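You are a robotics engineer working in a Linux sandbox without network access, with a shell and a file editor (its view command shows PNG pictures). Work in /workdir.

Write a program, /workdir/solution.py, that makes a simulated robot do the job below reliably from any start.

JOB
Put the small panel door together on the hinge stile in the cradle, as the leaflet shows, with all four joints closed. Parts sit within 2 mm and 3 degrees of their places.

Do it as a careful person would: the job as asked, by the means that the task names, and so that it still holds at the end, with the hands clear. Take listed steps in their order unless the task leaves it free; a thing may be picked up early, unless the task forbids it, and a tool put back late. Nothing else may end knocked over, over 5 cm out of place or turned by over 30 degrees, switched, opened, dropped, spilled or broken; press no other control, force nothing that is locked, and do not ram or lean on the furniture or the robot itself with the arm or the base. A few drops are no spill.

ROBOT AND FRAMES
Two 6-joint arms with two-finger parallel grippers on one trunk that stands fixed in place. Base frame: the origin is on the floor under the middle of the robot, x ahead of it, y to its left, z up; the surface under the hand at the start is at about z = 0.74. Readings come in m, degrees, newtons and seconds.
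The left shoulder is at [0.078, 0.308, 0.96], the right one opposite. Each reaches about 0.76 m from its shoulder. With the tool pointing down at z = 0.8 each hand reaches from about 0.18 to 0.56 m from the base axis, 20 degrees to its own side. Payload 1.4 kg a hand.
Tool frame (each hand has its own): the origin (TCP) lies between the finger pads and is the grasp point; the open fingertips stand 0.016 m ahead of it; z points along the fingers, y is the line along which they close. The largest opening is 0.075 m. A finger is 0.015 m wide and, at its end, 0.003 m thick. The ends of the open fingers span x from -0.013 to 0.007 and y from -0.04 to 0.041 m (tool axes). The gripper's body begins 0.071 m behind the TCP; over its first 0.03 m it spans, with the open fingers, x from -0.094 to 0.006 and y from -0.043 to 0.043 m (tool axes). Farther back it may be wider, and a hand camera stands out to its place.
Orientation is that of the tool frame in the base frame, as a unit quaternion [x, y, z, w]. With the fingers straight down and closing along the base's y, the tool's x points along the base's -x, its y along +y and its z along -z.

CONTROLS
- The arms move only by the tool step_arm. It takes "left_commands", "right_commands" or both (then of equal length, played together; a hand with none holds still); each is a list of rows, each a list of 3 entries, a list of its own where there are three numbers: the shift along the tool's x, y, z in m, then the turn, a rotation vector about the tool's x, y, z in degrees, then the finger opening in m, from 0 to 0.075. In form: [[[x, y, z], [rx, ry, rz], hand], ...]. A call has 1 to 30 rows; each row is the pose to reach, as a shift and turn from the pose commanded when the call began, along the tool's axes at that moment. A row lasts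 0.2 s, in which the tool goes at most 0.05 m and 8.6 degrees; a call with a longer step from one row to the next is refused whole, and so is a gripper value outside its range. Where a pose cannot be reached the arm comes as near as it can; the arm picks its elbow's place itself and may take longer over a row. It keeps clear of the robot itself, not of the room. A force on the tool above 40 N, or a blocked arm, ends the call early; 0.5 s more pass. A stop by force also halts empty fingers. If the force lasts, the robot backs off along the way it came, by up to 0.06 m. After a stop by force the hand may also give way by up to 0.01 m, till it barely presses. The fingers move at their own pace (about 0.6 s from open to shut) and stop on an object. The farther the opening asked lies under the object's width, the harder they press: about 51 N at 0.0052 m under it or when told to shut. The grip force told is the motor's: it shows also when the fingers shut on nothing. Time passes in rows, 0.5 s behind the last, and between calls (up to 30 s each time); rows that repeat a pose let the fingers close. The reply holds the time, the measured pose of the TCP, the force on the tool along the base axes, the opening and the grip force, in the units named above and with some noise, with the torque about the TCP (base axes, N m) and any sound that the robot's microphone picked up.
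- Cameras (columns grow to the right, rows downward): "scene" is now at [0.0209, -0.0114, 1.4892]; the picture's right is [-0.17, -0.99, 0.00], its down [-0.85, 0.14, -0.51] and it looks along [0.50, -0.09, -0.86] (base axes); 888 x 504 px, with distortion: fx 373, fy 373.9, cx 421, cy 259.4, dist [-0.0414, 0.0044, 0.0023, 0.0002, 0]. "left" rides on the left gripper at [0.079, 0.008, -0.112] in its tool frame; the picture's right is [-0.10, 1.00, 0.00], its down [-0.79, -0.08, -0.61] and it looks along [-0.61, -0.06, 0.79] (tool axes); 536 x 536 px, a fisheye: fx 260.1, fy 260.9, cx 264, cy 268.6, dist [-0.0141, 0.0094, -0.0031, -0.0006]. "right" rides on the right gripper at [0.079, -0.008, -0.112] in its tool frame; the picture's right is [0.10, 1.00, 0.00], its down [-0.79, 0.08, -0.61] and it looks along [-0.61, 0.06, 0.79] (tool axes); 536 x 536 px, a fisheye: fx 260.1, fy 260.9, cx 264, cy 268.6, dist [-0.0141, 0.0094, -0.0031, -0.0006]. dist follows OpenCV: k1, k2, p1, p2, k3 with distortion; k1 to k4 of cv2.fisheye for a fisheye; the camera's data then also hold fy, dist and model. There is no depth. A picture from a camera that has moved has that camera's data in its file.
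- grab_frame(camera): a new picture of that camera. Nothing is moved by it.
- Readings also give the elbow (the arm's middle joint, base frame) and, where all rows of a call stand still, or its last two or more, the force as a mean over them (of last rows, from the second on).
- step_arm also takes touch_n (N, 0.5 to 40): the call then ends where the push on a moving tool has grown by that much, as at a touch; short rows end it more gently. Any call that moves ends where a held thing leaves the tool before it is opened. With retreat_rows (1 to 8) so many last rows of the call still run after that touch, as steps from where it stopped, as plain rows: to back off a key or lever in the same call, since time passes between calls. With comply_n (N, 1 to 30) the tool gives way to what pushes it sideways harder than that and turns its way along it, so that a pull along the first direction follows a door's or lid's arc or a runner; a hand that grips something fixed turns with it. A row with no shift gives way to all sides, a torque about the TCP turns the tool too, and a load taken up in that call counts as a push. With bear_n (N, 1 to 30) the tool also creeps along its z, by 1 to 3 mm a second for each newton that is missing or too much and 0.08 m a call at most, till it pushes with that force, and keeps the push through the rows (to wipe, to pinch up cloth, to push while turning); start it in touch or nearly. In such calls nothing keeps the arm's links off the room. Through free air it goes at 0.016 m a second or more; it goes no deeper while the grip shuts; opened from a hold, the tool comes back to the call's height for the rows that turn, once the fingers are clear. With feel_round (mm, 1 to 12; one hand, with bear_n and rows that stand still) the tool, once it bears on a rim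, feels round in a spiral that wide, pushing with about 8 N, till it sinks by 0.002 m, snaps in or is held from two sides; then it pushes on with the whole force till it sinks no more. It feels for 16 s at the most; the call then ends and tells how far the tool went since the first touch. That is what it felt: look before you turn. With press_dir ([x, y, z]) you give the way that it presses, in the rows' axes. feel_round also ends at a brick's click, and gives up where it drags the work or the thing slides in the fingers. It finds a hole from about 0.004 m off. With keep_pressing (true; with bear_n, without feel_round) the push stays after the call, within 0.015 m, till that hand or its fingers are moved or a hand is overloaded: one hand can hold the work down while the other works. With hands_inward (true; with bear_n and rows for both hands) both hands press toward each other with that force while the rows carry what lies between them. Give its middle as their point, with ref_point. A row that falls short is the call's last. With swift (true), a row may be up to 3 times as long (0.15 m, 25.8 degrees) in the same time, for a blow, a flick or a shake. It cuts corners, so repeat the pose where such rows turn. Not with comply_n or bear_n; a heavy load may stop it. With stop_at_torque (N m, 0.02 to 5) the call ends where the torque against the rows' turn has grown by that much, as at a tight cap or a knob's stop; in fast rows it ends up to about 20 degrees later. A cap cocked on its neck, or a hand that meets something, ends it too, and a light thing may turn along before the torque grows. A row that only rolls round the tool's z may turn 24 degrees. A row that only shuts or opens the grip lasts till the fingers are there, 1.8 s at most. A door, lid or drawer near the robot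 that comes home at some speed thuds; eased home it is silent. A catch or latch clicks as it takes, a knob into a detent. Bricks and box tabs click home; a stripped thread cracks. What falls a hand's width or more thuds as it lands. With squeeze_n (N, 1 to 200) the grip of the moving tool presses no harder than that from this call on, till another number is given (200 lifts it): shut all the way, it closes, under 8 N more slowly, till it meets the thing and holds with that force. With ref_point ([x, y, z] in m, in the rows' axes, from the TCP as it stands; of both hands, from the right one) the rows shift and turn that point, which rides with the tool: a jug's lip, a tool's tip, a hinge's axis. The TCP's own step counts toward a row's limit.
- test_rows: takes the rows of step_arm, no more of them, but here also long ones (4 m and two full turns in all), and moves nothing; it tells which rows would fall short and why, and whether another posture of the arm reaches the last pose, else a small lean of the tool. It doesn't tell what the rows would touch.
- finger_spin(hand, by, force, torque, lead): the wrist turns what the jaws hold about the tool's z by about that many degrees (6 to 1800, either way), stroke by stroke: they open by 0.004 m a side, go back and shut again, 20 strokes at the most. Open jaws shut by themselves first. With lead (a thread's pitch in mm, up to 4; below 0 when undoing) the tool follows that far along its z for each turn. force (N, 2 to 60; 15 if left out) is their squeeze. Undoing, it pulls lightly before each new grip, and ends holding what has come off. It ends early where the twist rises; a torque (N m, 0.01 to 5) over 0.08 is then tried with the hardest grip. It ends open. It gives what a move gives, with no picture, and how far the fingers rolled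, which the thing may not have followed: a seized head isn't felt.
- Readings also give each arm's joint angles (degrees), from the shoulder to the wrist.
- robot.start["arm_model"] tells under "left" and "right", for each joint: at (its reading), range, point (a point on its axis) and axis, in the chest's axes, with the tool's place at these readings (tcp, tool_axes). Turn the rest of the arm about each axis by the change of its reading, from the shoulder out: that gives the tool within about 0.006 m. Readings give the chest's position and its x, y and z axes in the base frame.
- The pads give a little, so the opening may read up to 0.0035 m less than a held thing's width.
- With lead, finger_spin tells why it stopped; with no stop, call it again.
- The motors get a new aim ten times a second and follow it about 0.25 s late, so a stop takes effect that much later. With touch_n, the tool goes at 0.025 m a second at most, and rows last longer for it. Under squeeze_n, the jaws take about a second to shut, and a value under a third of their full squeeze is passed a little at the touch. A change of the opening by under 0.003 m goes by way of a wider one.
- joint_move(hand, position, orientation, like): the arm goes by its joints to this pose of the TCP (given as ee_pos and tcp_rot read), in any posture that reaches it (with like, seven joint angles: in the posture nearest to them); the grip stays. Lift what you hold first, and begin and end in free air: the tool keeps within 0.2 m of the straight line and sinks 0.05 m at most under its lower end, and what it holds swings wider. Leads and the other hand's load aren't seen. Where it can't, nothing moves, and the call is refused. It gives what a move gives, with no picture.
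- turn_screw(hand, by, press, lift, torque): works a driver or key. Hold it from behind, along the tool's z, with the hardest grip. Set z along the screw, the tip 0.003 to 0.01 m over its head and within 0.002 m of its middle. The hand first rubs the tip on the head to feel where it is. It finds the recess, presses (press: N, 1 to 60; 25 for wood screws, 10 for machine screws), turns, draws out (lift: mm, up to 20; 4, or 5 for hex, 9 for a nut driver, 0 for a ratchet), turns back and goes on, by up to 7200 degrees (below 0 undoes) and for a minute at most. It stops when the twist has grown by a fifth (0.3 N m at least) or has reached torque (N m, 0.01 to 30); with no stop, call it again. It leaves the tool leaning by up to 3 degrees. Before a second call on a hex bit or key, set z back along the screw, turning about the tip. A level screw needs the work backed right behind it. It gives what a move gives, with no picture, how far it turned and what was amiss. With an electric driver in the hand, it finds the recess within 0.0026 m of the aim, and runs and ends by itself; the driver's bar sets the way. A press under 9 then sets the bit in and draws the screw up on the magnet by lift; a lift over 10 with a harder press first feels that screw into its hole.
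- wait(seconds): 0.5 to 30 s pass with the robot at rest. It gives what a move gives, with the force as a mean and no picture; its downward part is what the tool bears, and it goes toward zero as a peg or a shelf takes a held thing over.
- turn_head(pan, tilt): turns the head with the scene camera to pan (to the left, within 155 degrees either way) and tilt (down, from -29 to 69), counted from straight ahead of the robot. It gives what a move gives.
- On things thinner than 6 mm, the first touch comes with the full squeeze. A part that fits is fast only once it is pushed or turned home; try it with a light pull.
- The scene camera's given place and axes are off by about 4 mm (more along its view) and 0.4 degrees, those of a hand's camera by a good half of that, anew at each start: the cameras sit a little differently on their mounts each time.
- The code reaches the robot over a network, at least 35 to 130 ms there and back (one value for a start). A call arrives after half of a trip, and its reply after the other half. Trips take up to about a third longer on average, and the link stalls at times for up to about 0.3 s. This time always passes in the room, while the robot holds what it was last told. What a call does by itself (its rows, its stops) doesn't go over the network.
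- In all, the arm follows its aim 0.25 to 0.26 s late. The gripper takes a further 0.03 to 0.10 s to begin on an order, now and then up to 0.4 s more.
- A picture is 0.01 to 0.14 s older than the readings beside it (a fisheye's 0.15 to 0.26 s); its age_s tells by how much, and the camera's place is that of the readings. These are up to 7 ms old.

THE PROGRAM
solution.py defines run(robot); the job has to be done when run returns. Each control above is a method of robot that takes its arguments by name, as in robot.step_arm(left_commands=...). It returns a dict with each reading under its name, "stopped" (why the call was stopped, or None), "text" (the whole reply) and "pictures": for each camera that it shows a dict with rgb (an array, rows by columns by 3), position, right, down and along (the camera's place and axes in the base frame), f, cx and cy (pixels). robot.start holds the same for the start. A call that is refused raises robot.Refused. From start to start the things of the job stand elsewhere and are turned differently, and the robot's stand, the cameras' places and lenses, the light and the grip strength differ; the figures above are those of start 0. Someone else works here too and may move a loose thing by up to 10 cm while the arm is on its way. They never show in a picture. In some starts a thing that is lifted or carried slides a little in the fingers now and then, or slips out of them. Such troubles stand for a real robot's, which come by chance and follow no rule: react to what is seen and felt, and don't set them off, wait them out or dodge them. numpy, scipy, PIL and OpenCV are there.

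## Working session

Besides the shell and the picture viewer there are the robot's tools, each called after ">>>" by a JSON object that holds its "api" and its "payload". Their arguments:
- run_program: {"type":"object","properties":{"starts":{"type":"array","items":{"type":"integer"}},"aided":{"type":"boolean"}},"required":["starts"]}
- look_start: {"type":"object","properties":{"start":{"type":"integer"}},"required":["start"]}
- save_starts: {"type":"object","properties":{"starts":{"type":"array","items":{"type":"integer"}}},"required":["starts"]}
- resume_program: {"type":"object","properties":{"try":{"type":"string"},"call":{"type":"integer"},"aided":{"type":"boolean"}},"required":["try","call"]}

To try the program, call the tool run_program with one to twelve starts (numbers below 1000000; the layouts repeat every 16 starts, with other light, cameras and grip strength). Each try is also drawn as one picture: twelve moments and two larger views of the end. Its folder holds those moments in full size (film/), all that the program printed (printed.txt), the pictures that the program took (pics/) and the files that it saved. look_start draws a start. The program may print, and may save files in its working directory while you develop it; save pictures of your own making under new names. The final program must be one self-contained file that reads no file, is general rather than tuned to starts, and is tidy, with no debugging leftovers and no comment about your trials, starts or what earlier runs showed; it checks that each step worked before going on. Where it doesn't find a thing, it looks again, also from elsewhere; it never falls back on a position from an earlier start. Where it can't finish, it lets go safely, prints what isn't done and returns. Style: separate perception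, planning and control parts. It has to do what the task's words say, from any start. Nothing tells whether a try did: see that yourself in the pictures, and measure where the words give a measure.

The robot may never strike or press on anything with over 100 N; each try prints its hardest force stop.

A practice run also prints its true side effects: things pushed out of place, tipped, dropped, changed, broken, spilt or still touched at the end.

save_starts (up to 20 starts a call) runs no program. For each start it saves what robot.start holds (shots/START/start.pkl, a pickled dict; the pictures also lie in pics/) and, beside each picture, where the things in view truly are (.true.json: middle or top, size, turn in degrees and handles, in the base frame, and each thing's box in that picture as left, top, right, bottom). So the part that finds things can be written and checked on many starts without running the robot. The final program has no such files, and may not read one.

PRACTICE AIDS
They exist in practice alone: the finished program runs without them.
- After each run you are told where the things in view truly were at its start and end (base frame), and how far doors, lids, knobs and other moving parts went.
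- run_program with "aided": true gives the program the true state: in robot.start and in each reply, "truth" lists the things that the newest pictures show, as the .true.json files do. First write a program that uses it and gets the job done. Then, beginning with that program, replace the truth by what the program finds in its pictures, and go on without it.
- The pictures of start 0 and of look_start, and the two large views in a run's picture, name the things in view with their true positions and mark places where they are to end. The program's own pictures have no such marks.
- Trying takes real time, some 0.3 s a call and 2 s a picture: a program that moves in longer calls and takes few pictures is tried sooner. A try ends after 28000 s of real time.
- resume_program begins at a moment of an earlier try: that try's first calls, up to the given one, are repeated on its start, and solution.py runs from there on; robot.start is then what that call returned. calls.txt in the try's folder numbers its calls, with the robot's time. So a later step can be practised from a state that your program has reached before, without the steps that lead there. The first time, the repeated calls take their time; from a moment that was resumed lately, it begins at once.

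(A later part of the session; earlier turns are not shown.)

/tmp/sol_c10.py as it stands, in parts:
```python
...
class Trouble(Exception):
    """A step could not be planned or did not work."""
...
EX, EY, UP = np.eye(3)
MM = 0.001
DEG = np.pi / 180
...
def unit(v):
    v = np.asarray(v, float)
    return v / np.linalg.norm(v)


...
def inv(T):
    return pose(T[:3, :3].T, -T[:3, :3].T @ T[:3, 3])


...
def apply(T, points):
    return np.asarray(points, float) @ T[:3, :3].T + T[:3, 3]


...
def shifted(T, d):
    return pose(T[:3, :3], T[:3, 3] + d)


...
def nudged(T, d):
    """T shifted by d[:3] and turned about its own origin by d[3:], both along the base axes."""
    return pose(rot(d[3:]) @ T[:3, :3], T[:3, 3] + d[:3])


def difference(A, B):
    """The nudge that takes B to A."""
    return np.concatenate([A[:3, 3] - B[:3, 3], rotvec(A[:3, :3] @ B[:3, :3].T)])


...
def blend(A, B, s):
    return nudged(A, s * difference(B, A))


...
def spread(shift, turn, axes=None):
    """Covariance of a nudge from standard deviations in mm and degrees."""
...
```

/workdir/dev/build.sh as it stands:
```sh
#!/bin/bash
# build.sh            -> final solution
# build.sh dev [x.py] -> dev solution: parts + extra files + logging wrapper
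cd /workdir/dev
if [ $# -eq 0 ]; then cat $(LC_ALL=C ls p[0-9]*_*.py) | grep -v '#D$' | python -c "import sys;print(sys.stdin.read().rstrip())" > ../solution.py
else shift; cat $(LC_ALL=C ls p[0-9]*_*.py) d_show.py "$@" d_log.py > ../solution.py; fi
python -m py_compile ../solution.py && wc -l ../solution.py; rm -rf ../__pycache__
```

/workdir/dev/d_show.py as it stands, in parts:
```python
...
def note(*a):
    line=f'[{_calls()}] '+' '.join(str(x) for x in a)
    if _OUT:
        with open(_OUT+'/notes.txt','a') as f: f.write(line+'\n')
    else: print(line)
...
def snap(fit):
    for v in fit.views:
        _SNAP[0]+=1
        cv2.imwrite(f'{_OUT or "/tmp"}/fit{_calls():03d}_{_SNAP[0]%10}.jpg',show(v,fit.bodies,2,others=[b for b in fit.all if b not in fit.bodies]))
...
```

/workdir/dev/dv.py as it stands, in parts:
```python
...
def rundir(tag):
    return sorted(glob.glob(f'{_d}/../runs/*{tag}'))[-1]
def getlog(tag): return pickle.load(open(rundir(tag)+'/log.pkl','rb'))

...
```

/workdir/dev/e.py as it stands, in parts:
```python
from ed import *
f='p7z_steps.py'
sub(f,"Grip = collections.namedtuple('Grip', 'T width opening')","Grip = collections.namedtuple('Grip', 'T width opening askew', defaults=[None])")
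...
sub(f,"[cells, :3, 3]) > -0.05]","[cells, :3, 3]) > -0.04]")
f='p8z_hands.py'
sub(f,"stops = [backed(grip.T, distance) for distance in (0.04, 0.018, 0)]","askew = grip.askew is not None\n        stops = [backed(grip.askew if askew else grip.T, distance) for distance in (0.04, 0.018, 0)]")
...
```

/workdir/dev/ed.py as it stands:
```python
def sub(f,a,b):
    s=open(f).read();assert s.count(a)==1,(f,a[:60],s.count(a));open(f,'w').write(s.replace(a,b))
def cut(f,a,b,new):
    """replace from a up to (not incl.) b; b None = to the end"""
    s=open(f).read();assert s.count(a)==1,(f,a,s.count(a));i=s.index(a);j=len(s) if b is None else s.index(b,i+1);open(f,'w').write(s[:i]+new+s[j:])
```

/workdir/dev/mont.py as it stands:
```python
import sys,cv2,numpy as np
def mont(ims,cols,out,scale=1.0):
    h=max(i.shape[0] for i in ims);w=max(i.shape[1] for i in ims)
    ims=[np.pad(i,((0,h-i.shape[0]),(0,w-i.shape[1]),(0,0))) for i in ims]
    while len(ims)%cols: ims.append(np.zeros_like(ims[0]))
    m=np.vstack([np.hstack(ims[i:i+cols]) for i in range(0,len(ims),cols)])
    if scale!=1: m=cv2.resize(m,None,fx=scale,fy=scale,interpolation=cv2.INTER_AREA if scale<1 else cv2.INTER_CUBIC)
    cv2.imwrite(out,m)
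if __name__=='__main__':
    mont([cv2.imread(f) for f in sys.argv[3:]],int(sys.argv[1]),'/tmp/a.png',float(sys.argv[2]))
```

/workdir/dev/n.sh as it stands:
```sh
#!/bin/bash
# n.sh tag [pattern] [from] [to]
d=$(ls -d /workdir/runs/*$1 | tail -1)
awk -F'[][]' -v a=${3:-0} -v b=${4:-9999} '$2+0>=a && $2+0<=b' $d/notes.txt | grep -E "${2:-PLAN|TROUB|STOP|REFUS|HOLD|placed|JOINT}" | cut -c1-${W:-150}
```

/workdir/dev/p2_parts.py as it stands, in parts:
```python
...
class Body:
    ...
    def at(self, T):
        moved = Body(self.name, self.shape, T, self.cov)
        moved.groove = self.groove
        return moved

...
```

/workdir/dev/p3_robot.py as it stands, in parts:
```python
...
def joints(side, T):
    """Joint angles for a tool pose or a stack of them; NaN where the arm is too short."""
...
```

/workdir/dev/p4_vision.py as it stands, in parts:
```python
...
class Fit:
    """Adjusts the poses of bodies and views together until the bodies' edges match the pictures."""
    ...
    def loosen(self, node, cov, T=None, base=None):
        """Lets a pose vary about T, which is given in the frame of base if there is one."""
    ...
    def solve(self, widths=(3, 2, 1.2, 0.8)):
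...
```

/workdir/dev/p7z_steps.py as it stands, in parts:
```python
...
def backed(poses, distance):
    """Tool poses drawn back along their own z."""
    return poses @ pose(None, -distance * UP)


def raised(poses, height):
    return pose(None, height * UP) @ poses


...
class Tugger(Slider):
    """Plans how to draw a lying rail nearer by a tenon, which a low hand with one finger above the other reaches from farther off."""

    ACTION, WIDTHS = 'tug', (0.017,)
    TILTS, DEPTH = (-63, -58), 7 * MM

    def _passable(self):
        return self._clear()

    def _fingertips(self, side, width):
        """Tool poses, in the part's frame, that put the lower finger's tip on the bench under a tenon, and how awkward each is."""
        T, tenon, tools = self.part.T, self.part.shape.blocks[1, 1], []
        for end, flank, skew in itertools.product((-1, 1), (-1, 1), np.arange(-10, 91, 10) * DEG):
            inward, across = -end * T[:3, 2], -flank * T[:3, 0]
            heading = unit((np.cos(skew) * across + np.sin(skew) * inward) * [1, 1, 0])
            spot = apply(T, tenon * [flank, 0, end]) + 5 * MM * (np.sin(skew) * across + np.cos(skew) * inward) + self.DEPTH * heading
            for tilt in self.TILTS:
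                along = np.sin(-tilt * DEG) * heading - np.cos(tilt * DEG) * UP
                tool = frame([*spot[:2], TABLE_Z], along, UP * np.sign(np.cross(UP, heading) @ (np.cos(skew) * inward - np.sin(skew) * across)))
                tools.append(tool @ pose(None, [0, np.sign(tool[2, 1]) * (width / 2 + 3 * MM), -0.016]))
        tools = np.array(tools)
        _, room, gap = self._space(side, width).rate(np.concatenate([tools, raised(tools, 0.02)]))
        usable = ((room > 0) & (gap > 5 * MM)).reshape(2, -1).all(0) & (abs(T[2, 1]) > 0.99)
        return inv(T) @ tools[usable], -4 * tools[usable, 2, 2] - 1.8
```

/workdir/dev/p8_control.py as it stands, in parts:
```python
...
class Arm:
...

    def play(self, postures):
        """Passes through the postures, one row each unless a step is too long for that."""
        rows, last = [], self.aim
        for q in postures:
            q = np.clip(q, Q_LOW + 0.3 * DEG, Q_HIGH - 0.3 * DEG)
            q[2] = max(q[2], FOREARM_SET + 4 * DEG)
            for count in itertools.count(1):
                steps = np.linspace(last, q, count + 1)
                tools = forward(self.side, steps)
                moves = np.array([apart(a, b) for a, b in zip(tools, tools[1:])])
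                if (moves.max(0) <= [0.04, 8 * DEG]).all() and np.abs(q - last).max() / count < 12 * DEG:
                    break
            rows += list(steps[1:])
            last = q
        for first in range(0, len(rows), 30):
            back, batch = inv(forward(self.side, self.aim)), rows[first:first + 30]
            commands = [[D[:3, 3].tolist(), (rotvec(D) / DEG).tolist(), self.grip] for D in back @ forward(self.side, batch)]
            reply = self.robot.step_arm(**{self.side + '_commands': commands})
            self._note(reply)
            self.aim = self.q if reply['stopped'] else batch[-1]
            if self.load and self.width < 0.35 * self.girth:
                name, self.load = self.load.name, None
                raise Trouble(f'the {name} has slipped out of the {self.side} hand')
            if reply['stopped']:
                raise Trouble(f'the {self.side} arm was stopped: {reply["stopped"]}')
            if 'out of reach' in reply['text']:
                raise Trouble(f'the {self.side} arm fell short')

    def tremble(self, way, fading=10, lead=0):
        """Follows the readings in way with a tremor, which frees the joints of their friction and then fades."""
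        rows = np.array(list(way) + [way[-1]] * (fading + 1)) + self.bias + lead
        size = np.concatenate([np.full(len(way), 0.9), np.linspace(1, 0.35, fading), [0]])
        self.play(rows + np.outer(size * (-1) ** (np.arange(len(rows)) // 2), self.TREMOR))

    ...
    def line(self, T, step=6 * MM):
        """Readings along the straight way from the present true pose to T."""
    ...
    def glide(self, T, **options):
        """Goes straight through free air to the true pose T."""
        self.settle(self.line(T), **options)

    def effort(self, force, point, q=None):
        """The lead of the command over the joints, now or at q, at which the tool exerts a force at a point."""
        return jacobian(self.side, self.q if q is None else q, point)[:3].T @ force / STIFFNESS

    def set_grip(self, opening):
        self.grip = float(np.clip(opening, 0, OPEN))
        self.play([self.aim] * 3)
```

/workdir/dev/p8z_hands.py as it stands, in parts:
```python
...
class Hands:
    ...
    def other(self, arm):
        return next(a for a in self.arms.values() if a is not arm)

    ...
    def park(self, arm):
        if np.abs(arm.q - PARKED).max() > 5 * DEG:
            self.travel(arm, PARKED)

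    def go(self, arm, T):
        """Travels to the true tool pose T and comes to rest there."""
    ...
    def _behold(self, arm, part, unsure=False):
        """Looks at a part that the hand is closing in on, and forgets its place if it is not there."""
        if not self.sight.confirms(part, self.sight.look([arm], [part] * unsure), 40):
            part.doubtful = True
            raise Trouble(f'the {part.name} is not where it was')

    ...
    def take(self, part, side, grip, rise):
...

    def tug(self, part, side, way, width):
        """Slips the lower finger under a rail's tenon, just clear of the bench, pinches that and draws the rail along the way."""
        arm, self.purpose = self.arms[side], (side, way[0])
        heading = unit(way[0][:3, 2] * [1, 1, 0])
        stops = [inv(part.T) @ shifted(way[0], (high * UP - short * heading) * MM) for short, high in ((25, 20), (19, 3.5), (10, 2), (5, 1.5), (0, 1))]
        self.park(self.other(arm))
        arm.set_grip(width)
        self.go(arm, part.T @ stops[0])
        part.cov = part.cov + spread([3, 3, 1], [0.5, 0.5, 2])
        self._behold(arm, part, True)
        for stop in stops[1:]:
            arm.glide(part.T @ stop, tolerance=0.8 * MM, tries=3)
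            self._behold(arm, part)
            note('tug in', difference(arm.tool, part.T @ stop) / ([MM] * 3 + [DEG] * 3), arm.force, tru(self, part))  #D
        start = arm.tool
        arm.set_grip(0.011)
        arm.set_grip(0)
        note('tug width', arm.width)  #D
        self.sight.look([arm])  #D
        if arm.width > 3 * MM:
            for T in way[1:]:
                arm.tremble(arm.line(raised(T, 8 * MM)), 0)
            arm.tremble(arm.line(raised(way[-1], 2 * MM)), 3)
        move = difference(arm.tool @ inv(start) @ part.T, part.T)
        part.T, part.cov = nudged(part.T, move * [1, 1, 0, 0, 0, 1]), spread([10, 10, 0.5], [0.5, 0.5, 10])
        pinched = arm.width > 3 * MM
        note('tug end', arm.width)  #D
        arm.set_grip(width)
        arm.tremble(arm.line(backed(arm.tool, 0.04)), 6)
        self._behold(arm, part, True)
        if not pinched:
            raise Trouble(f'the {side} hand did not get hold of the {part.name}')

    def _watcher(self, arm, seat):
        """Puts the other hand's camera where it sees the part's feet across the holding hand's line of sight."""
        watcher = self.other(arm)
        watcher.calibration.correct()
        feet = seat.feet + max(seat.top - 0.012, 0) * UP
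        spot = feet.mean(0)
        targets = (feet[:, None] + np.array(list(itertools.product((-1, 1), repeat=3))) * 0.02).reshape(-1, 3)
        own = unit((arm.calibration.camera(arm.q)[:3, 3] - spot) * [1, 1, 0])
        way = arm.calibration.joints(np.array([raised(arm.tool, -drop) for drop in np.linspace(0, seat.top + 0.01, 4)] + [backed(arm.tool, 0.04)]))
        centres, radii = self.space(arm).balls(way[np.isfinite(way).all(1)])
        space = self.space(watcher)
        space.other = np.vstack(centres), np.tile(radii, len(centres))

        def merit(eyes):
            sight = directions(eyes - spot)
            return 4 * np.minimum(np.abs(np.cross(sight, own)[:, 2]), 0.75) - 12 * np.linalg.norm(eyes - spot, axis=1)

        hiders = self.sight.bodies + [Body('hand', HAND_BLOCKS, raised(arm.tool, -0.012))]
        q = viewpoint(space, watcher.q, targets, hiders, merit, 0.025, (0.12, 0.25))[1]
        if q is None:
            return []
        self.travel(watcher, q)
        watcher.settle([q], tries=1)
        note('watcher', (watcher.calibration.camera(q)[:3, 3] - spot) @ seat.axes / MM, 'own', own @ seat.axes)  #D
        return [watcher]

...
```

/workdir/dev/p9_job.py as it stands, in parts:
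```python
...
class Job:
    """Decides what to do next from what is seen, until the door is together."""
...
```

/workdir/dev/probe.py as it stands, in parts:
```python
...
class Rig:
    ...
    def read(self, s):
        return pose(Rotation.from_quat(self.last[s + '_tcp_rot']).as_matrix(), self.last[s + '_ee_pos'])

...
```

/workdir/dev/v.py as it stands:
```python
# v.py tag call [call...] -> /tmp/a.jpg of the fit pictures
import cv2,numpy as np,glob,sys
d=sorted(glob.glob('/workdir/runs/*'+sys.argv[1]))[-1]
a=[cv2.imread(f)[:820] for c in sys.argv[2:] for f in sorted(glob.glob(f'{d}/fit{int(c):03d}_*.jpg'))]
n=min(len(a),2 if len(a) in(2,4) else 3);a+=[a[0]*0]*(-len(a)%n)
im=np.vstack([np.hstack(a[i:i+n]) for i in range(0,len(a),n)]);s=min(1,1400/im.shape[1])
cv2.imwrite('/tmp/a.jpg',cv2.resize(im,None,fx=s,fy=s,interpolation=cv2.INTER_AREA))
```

```bash
cd /workdir/dev; python v.py 037_start185 44 48 50 53 56 59; python - <<'E'
from dv import *
L=getlog('037_start185')
for i in range(41,60):
    n,k,r=L[i]
    if 'left_ee_pos' in r: print(i,n,len(k.get('left_commands',[])),np.array(r['left_ee_pos'])*1e3,r['left_ft_force'],r['left_joint angles'],r['left_grip_width'])
    else:
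        T=r.get('truth',[]);T=T if isinstance(T,list) else T['things']
        print(i,n,[(t['centre'],t['yaw']) for t in T if t['name']=='door rail' and t['centre'][0]>.7])
E
```

```text
41 grab_frame [([0.811, 0.352, 0.749], -160.0)]
42 step_arm 14 [759.7 405.  761. ] [0.3, -0.1, -0.1] [-7.0, 78.6, 0.0, 58.0, -16.6, 111.0, 102.1] 0.0168
43 step_arm 12 [758.3 406.  757.3] [1.0, 0.1, -0.2] [-7.1, 78.9, 0.0, 58.2, -16.9, 111.0, 102.1] 0.0168
44 grab_frame [([0.811, 0.352, 0.749], -160.0)]
45 step_arm 13 [765.9 411.5 757.1] [-0.1, 0.0, 0.4] [-7.5, 81.3, 0.0, 53.0, -14.1, 110.7, 102.2] 0.0168
46 step_arm 12 [765.7 411.1 755.4] [-0.4, 0.3, 0.5] [-7.4, 81.5, 0.0, 52.6, -13.6, 111.0, 101.8] 0.0168
47 step_arm 12 [766.6 412.  757.3] [-0.8, 0.3, 0.1] [-7.5, 81.5, 0.0, 52.7, -14.4, 110.9, 101.9] 0.0168
48 grab_frame [([0.812, 0.352, 0.749], -161.0)]
49 step_arm 13 [772.3 414.8 755.6] [-1.6, -1.1, 0.5] [-7.9, 83.6, 0.0, 48.2, -11.8, 109.6, 101.0] 0.0168
50 grab_frame [([0.815, 0.353, 0.749], -165.0)]
51 step_arm 13 [784.7 416.7 756.6] [-0.2, -0.5, -0.1] [-8.7, 88.1, 0.0, 38.7, -7.6, 106.7, 98.9] 0.0168
52 step_arm 12 [784.3 416.4 755.7] [0.0, -0.5, 0.3] [-8.7, 88.2, 0.0, 38.4, -7.1, 106.7, 98.9] 0.0168
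53 grab_frame [([0.821, 0.352, 0.749], -170.0)]
54 step_arm 3 [784.4 416.5 755.9] [0.5, -0.5, 0.5] [-8.7, 88.1, 0.0, 38.4, -7.1, 106.6, 98.9] 0.0109
55 step_arm 3 [785.6 416.4 757.7] [0.5, 0.7, -0.4] [-8.7, 88.2, 0.0, 38.3, -7.4, 106.7, 98.9] 0.0
56 grab_frame [([0.822, 0.352, 0.749], -173.0)]
57 step_arm 3 [785.5 416.3 757.5] [-0.7, 1.2, 0.7] [-8.6, 88.2, 0.0, 38.3, -7.4, 106.7, 98.9] 0.0169
58 step_arm 14 [752.  400.6 769.7] [-1.1, 0.9, -0.1] [-7.5, 74.8, 0.0, 63.3, -18.1, 107.7, 99.6] 0.0169
59 grab_frame [([0.822, 0.352, 0.749], -173.0)]
```

View /tmp/a.jpg

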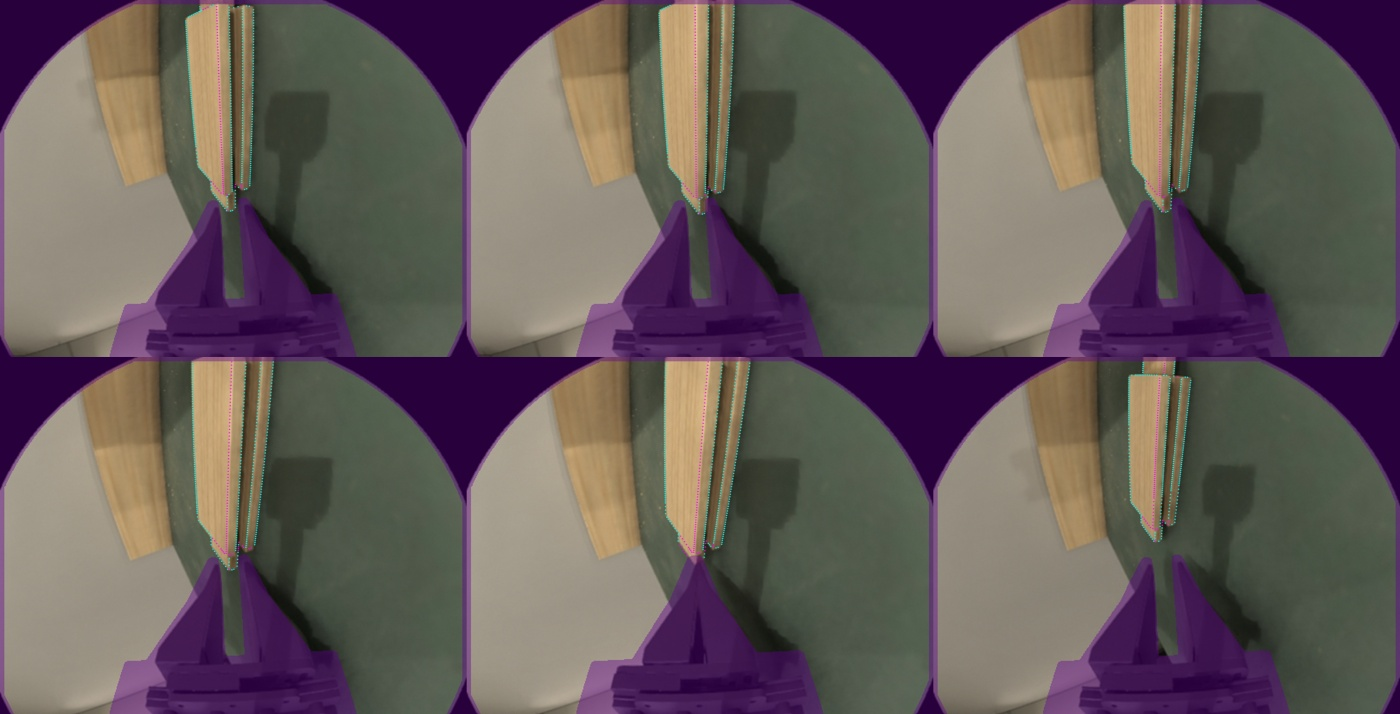

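```bash
cd /workdir/dev; python - <<'E'
from ed import *
cut('p8z_hands.py',"    def tug(self","    def _watcher(",'''    def tug(self, part, side, way, width):
        """Works the lower finger under a rail's tenon, pinches that and draws the rail along the way."""
        arm, grip, self.purpose = self.arms[side], inv(part.T) @ way[0], (side, way[0])
        heading = unit(way[0][:3, 2] * [1, 1, 0])
        self.park(self.other(arm))
        arm.set_grip(width)
        self.go(arm, shifted(way[0], 0.02 * UP - 0.025 * heading))
        part.cov = part.cov + spread([3, 3, 1], [0.5, 0.5, 2])
        self._behold(arm, part, True)
        arm.glide(shifted(part.T @ grip, 3 * MM * UP - 0.016 * heading))
        self._behold(arm, part)
        for short in np.arange(12, -1, -3) * MM:  # In short hops, as the fingertip jams when it is pushed along the bench.
            T = shifted(part.T @ grip, -short * heading)
            arm.tremble([arm.calibration.joints(T)], 8, arm.effort(-1.5 * UP, apply(T, 0.016 * UP)))
            note('tug in', difference(arm.tool, T) / ([MM] * 3 + [DEG] * 3), arm.force, arm.width)  #D
        start = arm.tool
        snap(Fit([self.sight.take(side)], [part.at(part.T)]).loosen(part.at(part.T), spread(1, 1)).solve((1,)))  #D
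        for opening in (0.012, 0.007, 0):
            arm.set_grip(opening)
        pinched = arm.width > 3 * MM
        note('tug width', arm.width)  #D
        snap(Fit([self.sight.take(side)], [part.at(part.T)]).loosen(part.at(part.T), spread(1, 1)).solve((1,)))  #D
        for T in [*raised(way[1:], 8 * MM), raised(way[-1], 2 * MM)] * pinched:
            arm.tremble(arm.line(T), 1)
        move = difference(arm.tool @ inv(start) @ part.T, part.T)
        part.T, part.cov = nudged(part.T, move * [1, 1, 0, 0, 0, 1]), spread([10, 10, 0.5], [0.5, 0.5, 10])
        note('tug end', arm.width)  #D
        arm.set_grip(width)
        arm.tremble(arm.line(backed(arm.tool, 0.04)), 6)
        self._behold(arm, part, True)
        if not pinched:
            raise Trouble(f'the {side} hand did not get hold of the {part.name}')

''')
s=open('p8z_hands.py').read().replace("pinched = arm.width > 3 * MM","pinched = bool(arm.width > 3 * MM)");open('p8z_hands.py','w').write(s)
E
cat > x_tug.py <<'E'

_adv=Job.advance
def _a(self):
    if getattr(self,'_n',0)>=NADV: return True
    self._n=getattr(self,'_n',0)+1
    return _adv(self)
Job.advance=_a
NADV=1
E
./build.sh dev x_tug.py
```

```text
2789 ../solution.py
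```

>>> {"api": "resume_program", "payload": {"try": "031_start185", "call": 45, "aided": true}}

```text
start 185: the program ran to its end; ended at 310 s after 65 calls; force stops 0; side effects: none; picture: runs/038_start185/film.png
truly, at the start (base frame, m): door rail middle [0.732, 0.352, 0.749], turned -160.0 degrees; door rail middle [0.445, 0.149, 0.749], turned 15.0 degrees; plywood panel middle [0.466, -0.186, 0.81], turned 5.0 degrees; plain stile middle [0.473, -0.266, 0.78], turned 5.0 degrees; rail rest middle [0.473, 0.313, 0.755], turned -78.0 degrees; panel rest middle [0.47, -0.226, 0.755], turned 5.0 degrees; hinge stile middle [0.55, 0.04, 0.774], turned -90.0 degrees
truly, at the end (base frame, m): door rail middle [0.826, 0.361, 0.749], turned -161.0 degrees; door rail middle [0.445, 0.149, 0.749], turned 15.0 degrees; plywood panel middle [0.466, -0.186, 0.81], turned 5.0 degrees; plain stile middle [0.473, -0.266, 0.78], turned 5.0 degrees; rail rest middle [0.473, 0.313, 0.755], turned -78.0 degrees; panel rest middle [0.47, -0.226, 0.755], turned 5.0 degrees
Setback: the left arm was stopped: stopped in row 3 (left hand): the held thing left the tool; the commanded pose is now the measured one.
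The door is together and its joints are closed.
calls 65 cpu 41
```

```bash
cd /workdir/dev; W=190 ./n.sh 038_start185 'tug|PLAN|TROUBLE|settle' 30 90 | head -30; python - <<'E'
from dv import *
L=getlog('038_start185')
for i in range(38,62):
    n,k,r=L[i]
    if 'left_ee_pos' in r: print(i,n,len(k.get('left_commands',[])),np.array(r['left_ee_pos'])*1e3,r['left_ft_force'],r['left_joint angles'],r['left_grip_width'])
    else:
        T=r.get('truth',[]);T=T if isinstance(T,list) else T['things']
        print(i,n,[(t['centre'],t['yaw'],t['foot_top_z']) for t in T if t['name']=='door rail' and t['centre'][0]>.7])
ims=[cv2.resize(r['pictures']['left']['rgb'][170:300,200:330,::-1],None,fx=4,fy=4,interpolation=cv2.INTER_CUBIC) for n,k,r in L[42:58] if 'left' in r.get('pictures',{}) and n=='grab_frame']
cv2.imwrite('/tmp/a.jpg',np.hstack(ims))
E
```

```text
[44] PLAN rail 2 -2.3 tug l by [-165.   30.  -45.] tilt 63 w0.017
[53] tug in [ 0.4 -0.9  1.4 -0.1  0.  -0.4] [-0.1 -1.4  2. ] 0.0167
[54] tug in [ 0.7 -1.5  1.5 -0.3 -0.1 -0.1] [-1.4 -0.3  2.7] 0.0167
[55] tug in [ 0.9 -1.8  1.8 -0.  -0.1 -0.2] [ 0.4 -0.3  1.2] 0.0167
[56] tug in [ 0.9 -2.5  1.5 -0.2  0.3 -0.7] [0.  0.7 1.1] 0.0167
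[57] tug in [ 0.9 -1.3  1.5 -0.3 -0.1 -0.1] [-1.1 -0.3  1.5] 0.0167
[60] TROUBLE the left arm was stopped: stopped in row 3 (left hand): the held thing left the tool; the commanded pose is now the measured one
38 grab_frame [([0.811, 0.352, 0.749], -160.0, [0.74, 0.759])]
39 step_arm 7 [680.2 474.8 838.2] [-0.6, 0.1, 0.5] [-21.5, 56.1, 0.0, 77.5, -11.7, 55.3, -55.7] 0.0749
40 step_arm 12 [680.3 472.3 828.3] [-0.6, 0.8, 0.0] [-21.4, 57.3, 0.0, 77.3, -12.1, 55.0, -55.9] 0.0749
41 grab_frame [([0.811, 0.352, 0.749], -160.0, [0.74, 0.759])]
42 step_arm 12 [761.5 357.2 849.1] [-2.3, -0.8, 0.4] [3.5, 74.5, 0.0, 45.5, -10.4, 127.8, 3.6] 0.0749
43 step_arm 12 [762.1 356.3 844.4] [0.6, 0.1, 0.1] [3.7, 75.4, 0.0, 44.8, -10.5, 128.4, 3.8] 0.0749
44 grab_frame [([0.811, 0.352, 0.749], -160.0, [0.74, 0.759])]
45 step_arm 3 [762.1 356.4 844.4] [0.0, 0.0, 0.0] [3.6, 75.4, 0.0, 44.7, -10.5, 128.4, 3.8] 0.0168
46 step_arm 22 [756.2 399.7 779.9] [-1.7, -0.4, -0.3] [-6.3, 74.6, 0.0, 62.1, -17.0, 111.9, 102.3] 0.0168
47 step_arm 12 [754.9 398.8 770.9] [-2.1, 0.3, -0.3] [-6.3, 75.6, 0.0, 61.8, -17.1, 111.6, 102.5] 0.0168
48 step_arm 12 [754.7 400.6 771.7] [0.4, -0.1, -0.4] [-6.5, 75.6, 0.0, 61.8, -17.2, 111.7, 102.3] 0.0168
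49 grab_frame [([0.811, 0.352, 0.749], -160.0, [0.74, 0.759])]
50 step_arm 15 [760.1 408.4 756.5] [1.3, -0.8, -1.0] [-7.2, 79.6, 0.0, 56.5, -15.7, 111.3, 102.1] 0.0168
51 step_arm 12 [760.6 407.9 756.6] [0.3, -0.8, -0.9] [-7.1, 79.7, 0.0, 56.3, -15.5, 111.3, 102.3] 0.0168
52 grab_frame [([0.811, 0.352, 0.749], -160.0, [0.74, 0.759])]
53 step_arm 10 [764.  408.9 754.1] [-0.1, -1.4, 2.0] [-7.3, 81.1, 0.0, 53.9, -14.5, 110.7, 101.9] 0.0167
54 step_arm 10 [766.9 409.8 754.2] [-1.4, -0.3, 2.7] [-7.4, 81.9, 0.0, 51.9, -13.4, 110.7, 102.1] 0.0167
55 step_arm 10 [769.7 411.  754.5] [0.4, -0.3, 1.2] [-7.4, 82.8, 0.0, 50.0, -12.5, 110.7, 101.8] 0.0167
56 step_arm 10 [772.3 411.8 754.2] [0.0, 0.7, 1.1] [-7.6, 83.6, 0.0, 48.0, -11.0, 110.2, 101.6] 0.0167
57 step_arm 10 [774.9 414.5 754.2] [-1.1, -0.3, 1.5] [-7.7, 84.8, 0.0, 45.8, -10.1, 110.5, 101.9] 0.0167
58 grab_frame [([0.812, 0.353, 0.749], -161.0, [0.74, 0.759])]
59 step_arm 3 [773.9 414.2 752.3] [0.0, -0.1, 0.3] [-7.7, 84.8, 0.0, 45.8, -9.7, 110.5, 101.9] 0.0118
60 step_arm 3 [779.5 415.9 763.6] [1.6, 0.7, -0.6] [-7.7, 84.8, 0.0, 45.5, -12.1, 110.8, 101.9] 0.0076
61 joint_move 0 [779.8 415.5 763.8] [-0.4, -0.1, 1.0] [-7.6, 84.8, 0.0, 45.4, -12.0, 110.9, 102.1] 0.0
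```

View /tmp/a.jpg

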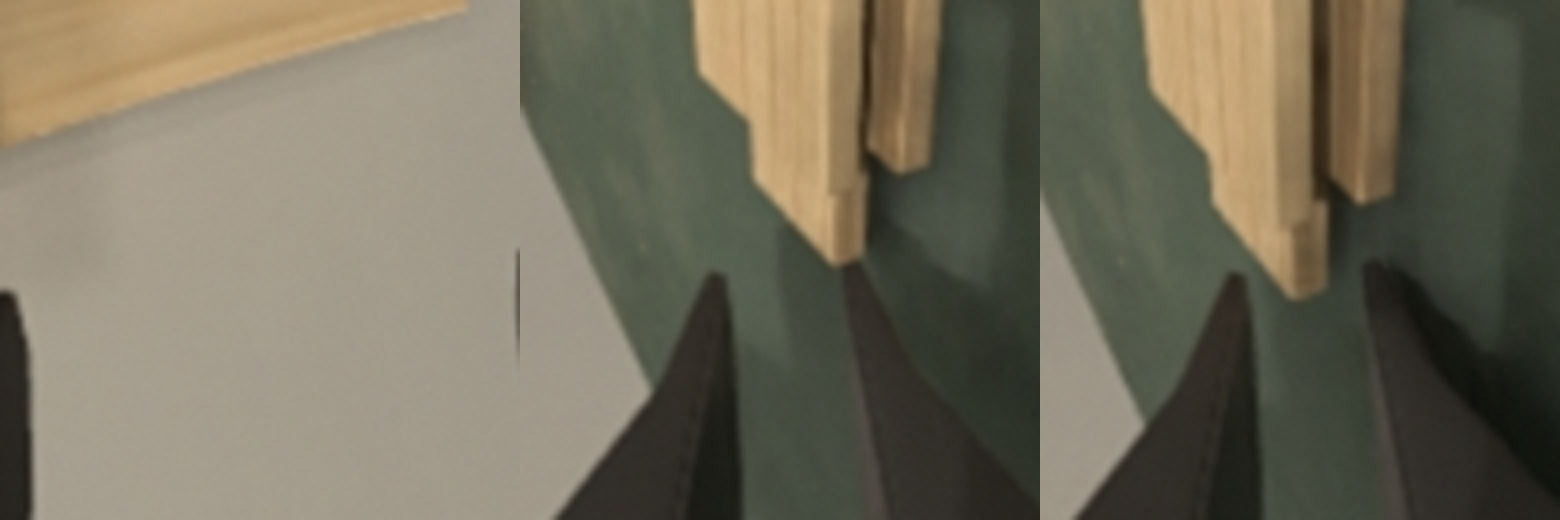

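```bash
cd /workdir/dev; python - <<'E'
from ed import *
sub('p7z_steps.py',"(-63, -58), 7 * MM","(-63, -58), 9 * MM")
sub('p7z_steps.py',"+ 5 * MM * (np.sin(skew)","+ 6 * MM * (np.sin(skew)")
sub('p8_control.py',"def play(self, postures):","def play(self, postures, **options):")
sub('p8_control.py',"step_arm(**{self.side + '_commands': commands})","step_arm(**{self.side + '_commands': commands}, **options)")
sub('p8_control.py',"def set_grip(self, opening):","def set_grip(self, opening, **options):")
sub('p8_control.py',"self.play([self.aim] * 3)","self.play([self.aim] * 3, **options)")
sub('p8z_hands.py',"0.016 * heading))\n        self._behold(arm, part)\n        for short in np.arange(12, -1, -3)","0.018 * heading))\n        self._behold(arm, part)\n        for short in np.arange(15, -1, -3)")
cut('p8z_hands.py',"        for opening in (0.012, 0.007, 0):","        move = difference(arm.tool @ inv(start) @ part.T, part.T)\n",'''        try:
            arm.set_grip(0, squeeze_n=6)  # A firm pinch would roll the rail out of the fingers.
            note('tug width', arm.width, difference(arm.tool, start) / ([MM] * 3 + [DEG] * 3))  #D
            snap(Fit([self.sight.take(side)], [part.at(part.T)]).loosen(part.at(part.T), spread(1, 1)).solve((1,)))  #D
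            if arm.width < 3 * MM:
                raise Trouble(f'the {side} hand did not get hold of the {part.name}')
            arm.tremble(arm.calibration.joints(np.array([raised(blend(a, b, s), 4 * MM) for a, b in zip(way, way[1:]) for s in (0.25, 0.5, 0.75, 1)])), 4)
            note('tug end', arm.width, difference(arm.tool, way[-1]) / ([MM] * 3 + [DEG] * 3))  #D
        finally:
            arm.set_grip(width, squeeze_n=200)
''')
sub('p8z_hands.py',"""        note('tug end', arm.width)  #D
        arm.set_grip(width)
""","")
sub('p8z_hands.py',"""        if not pinched:
            raise Trouble(f'the {side} hand did not get hold of the {part.name}')
""","")
sub('p8z_hands.py',"""        for short in np.arange(15, -1, -3) * MM:  # In short hops, as the fingertip jams when it is pushed along the bench.
            T = shifted(part.T @ grip, -short * heading)
""","""        way = np.array([shifted(T, (part.T @ grip - way[0])[:3, 3]) for T in way])
        for short in np.arange(15, -1, -3) * MM:  # In short hops, as the fingertip jams when it is pushed along the bench.
            T = shifted(part.T @ grip, -short * heading)
""")
E
./build.sh dev x_tug.py
```

```text
2789 ../solution.py
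```

>>> {"api": "resume_program", "payload": {"try": "031_start185", "call": 45, "aided": true}}

```text
start 185: the program ran to its end; ended at 299 s after 59 calls; force stops 0; side effects: none; picture: runs/039_start185/film.png
truly, at the start (base frame, m): door rail middle [0.732, 0.352, 0.749], turned -160.0 degrees; door rail middle [0.445, 0.149, 0.749], turned 15.0 degrees; plywood panel middle [0.466, -0.186, 0.81], turned 5.0 degrees; plain stile middle [0.473, -0.266, 0.78], turned 5.0 degrees; rail rest middle [0.473, 0.313, 0.755], turned -78.0 degrees; panel rest middle [0.47, -0.226, 0.755], turned 5.0 degrees; hinge stile middle [0.55, 0.04, 0.774], turned -90.0 degrees
truly, at the end (base frame, m): door rail middle [0.627, 0.392, 0.749], turned -146.0 degrees; door rail middle [0.445, 0.149, 0.749], turned 15.0 degrees; plywood panel middle [0.466, -0.186, 0.81], turned 5.0 degrees; plain stile middle [0.473, -0.266, 0.78], turned 5.0 degrees; rail rest middle [0.473, 0.313, 0.755], turned -78.0 degrees; panel rest middle [0.47, -0.226, 0.755], turned 5.0 degrees
The door is together and its joints are closed.
calls 59 cpu 31
```

```bash
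cd /workdir/dev; cat > tuglog.py <<'E'
from dv import *
import os
tag=sys.argv[1];L=getlog(tag);N=[l for l in open(rundir(tag)+'/notes.txt') if any(k in l for k in ('tug','PLAN','TROUBLE','STOP'))]
print(''.join(l[:170].rstrip()+'\n' for l in N[:int(sys.argv[2]) if sys.argv[2:] else 14]))
c=[int(l[1:l.index(']')]) for l in N if 'tug in' in l]
if c:
    ims=[]
    for i in range(c[0]-1,min(c[0]+14,len(L))):
        n,k,r=L[i]
        if n=='grab_frame' and k['camera']!='scene':
            T=r.get('truth',[]);T=T if isinstance(T,list) else T['things']
            print(i,[(t['centre'],t['yaw'],t['foot_top_z']) for t in T if t['name']=='door rail'])
            ims.append(cv2.resize(r['pictures'][k['camera']]['rgb'][170:300,200:330,::-1],None,fx=3,fy=3,interpolation=cv2.INTER_CUBIC))
    cv2.imwrite('/tmp/a.jpg',np.hstack(ims))
E
python tuglog.py 039_start185
```

```text
[34] PLAN rail 2 -2.7 tug l by [-195.   30.   15.] tilt 63 w0.017
[45] tug in [ 0.1 -1.   0.5 -0.2  0.2 -0.2] [1.  0.  1.5] 0.0169
[46] tug in [-0.3 -0.7  0.3 -0.2  0.3  0.1] [-2.7 -0.2  2.6] 0.0169
[47] tug in [ 0.  -1.3  0.4 -0.2  0.3 -0.1] [-2.5 -0.1  1.8] 0.0169
[48] tug in [-0.  -2.8 -0.1 -0.1  0.2 -0.4] [-3.7 -1.2  1.9] 0.0169
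[49] tug in [ 0.2 -1.7  0.6 -0.1  0.  -0.4] [0.  0.  0.2] 0.0169
[50] tug in [ 0.9 -1.8  0.4 -0.3 -0.1 -0.4] [0.9 0.7 1.4] 0.0169
[52] tug width 0.0076 [ 1.6  1.   3.8  0.2 -0.5  0.1]
[55] tug end 0.0058 [ 2.8  1.1  7.6  0.2 -1.   0.1]

44 [([0.811, 0.352, 0.749], -160.0, [0.74, 0.759]), ([0.445, 0.149, 0.749], 15.0, [0.74, 0.759])]
51 [([0.813, 0.352, 0.749], -162.0, [0.74, 0.759]), ([0.445, 0.149, 0.749], 15.0, [0.74, 0.759])]
53 [([0.818, 0.354, 0.755], -163.0, [0.739, 0.77]), ([0.445, 0.149, 0.749], 15.0, [0.74, 0.759])]
58 [([0.627, 0.392, 0.749], -146.0, [0.74, 0.759]), ([0.445, 0.149, 0.749], 15.0, [0.74, 0.759])]
```

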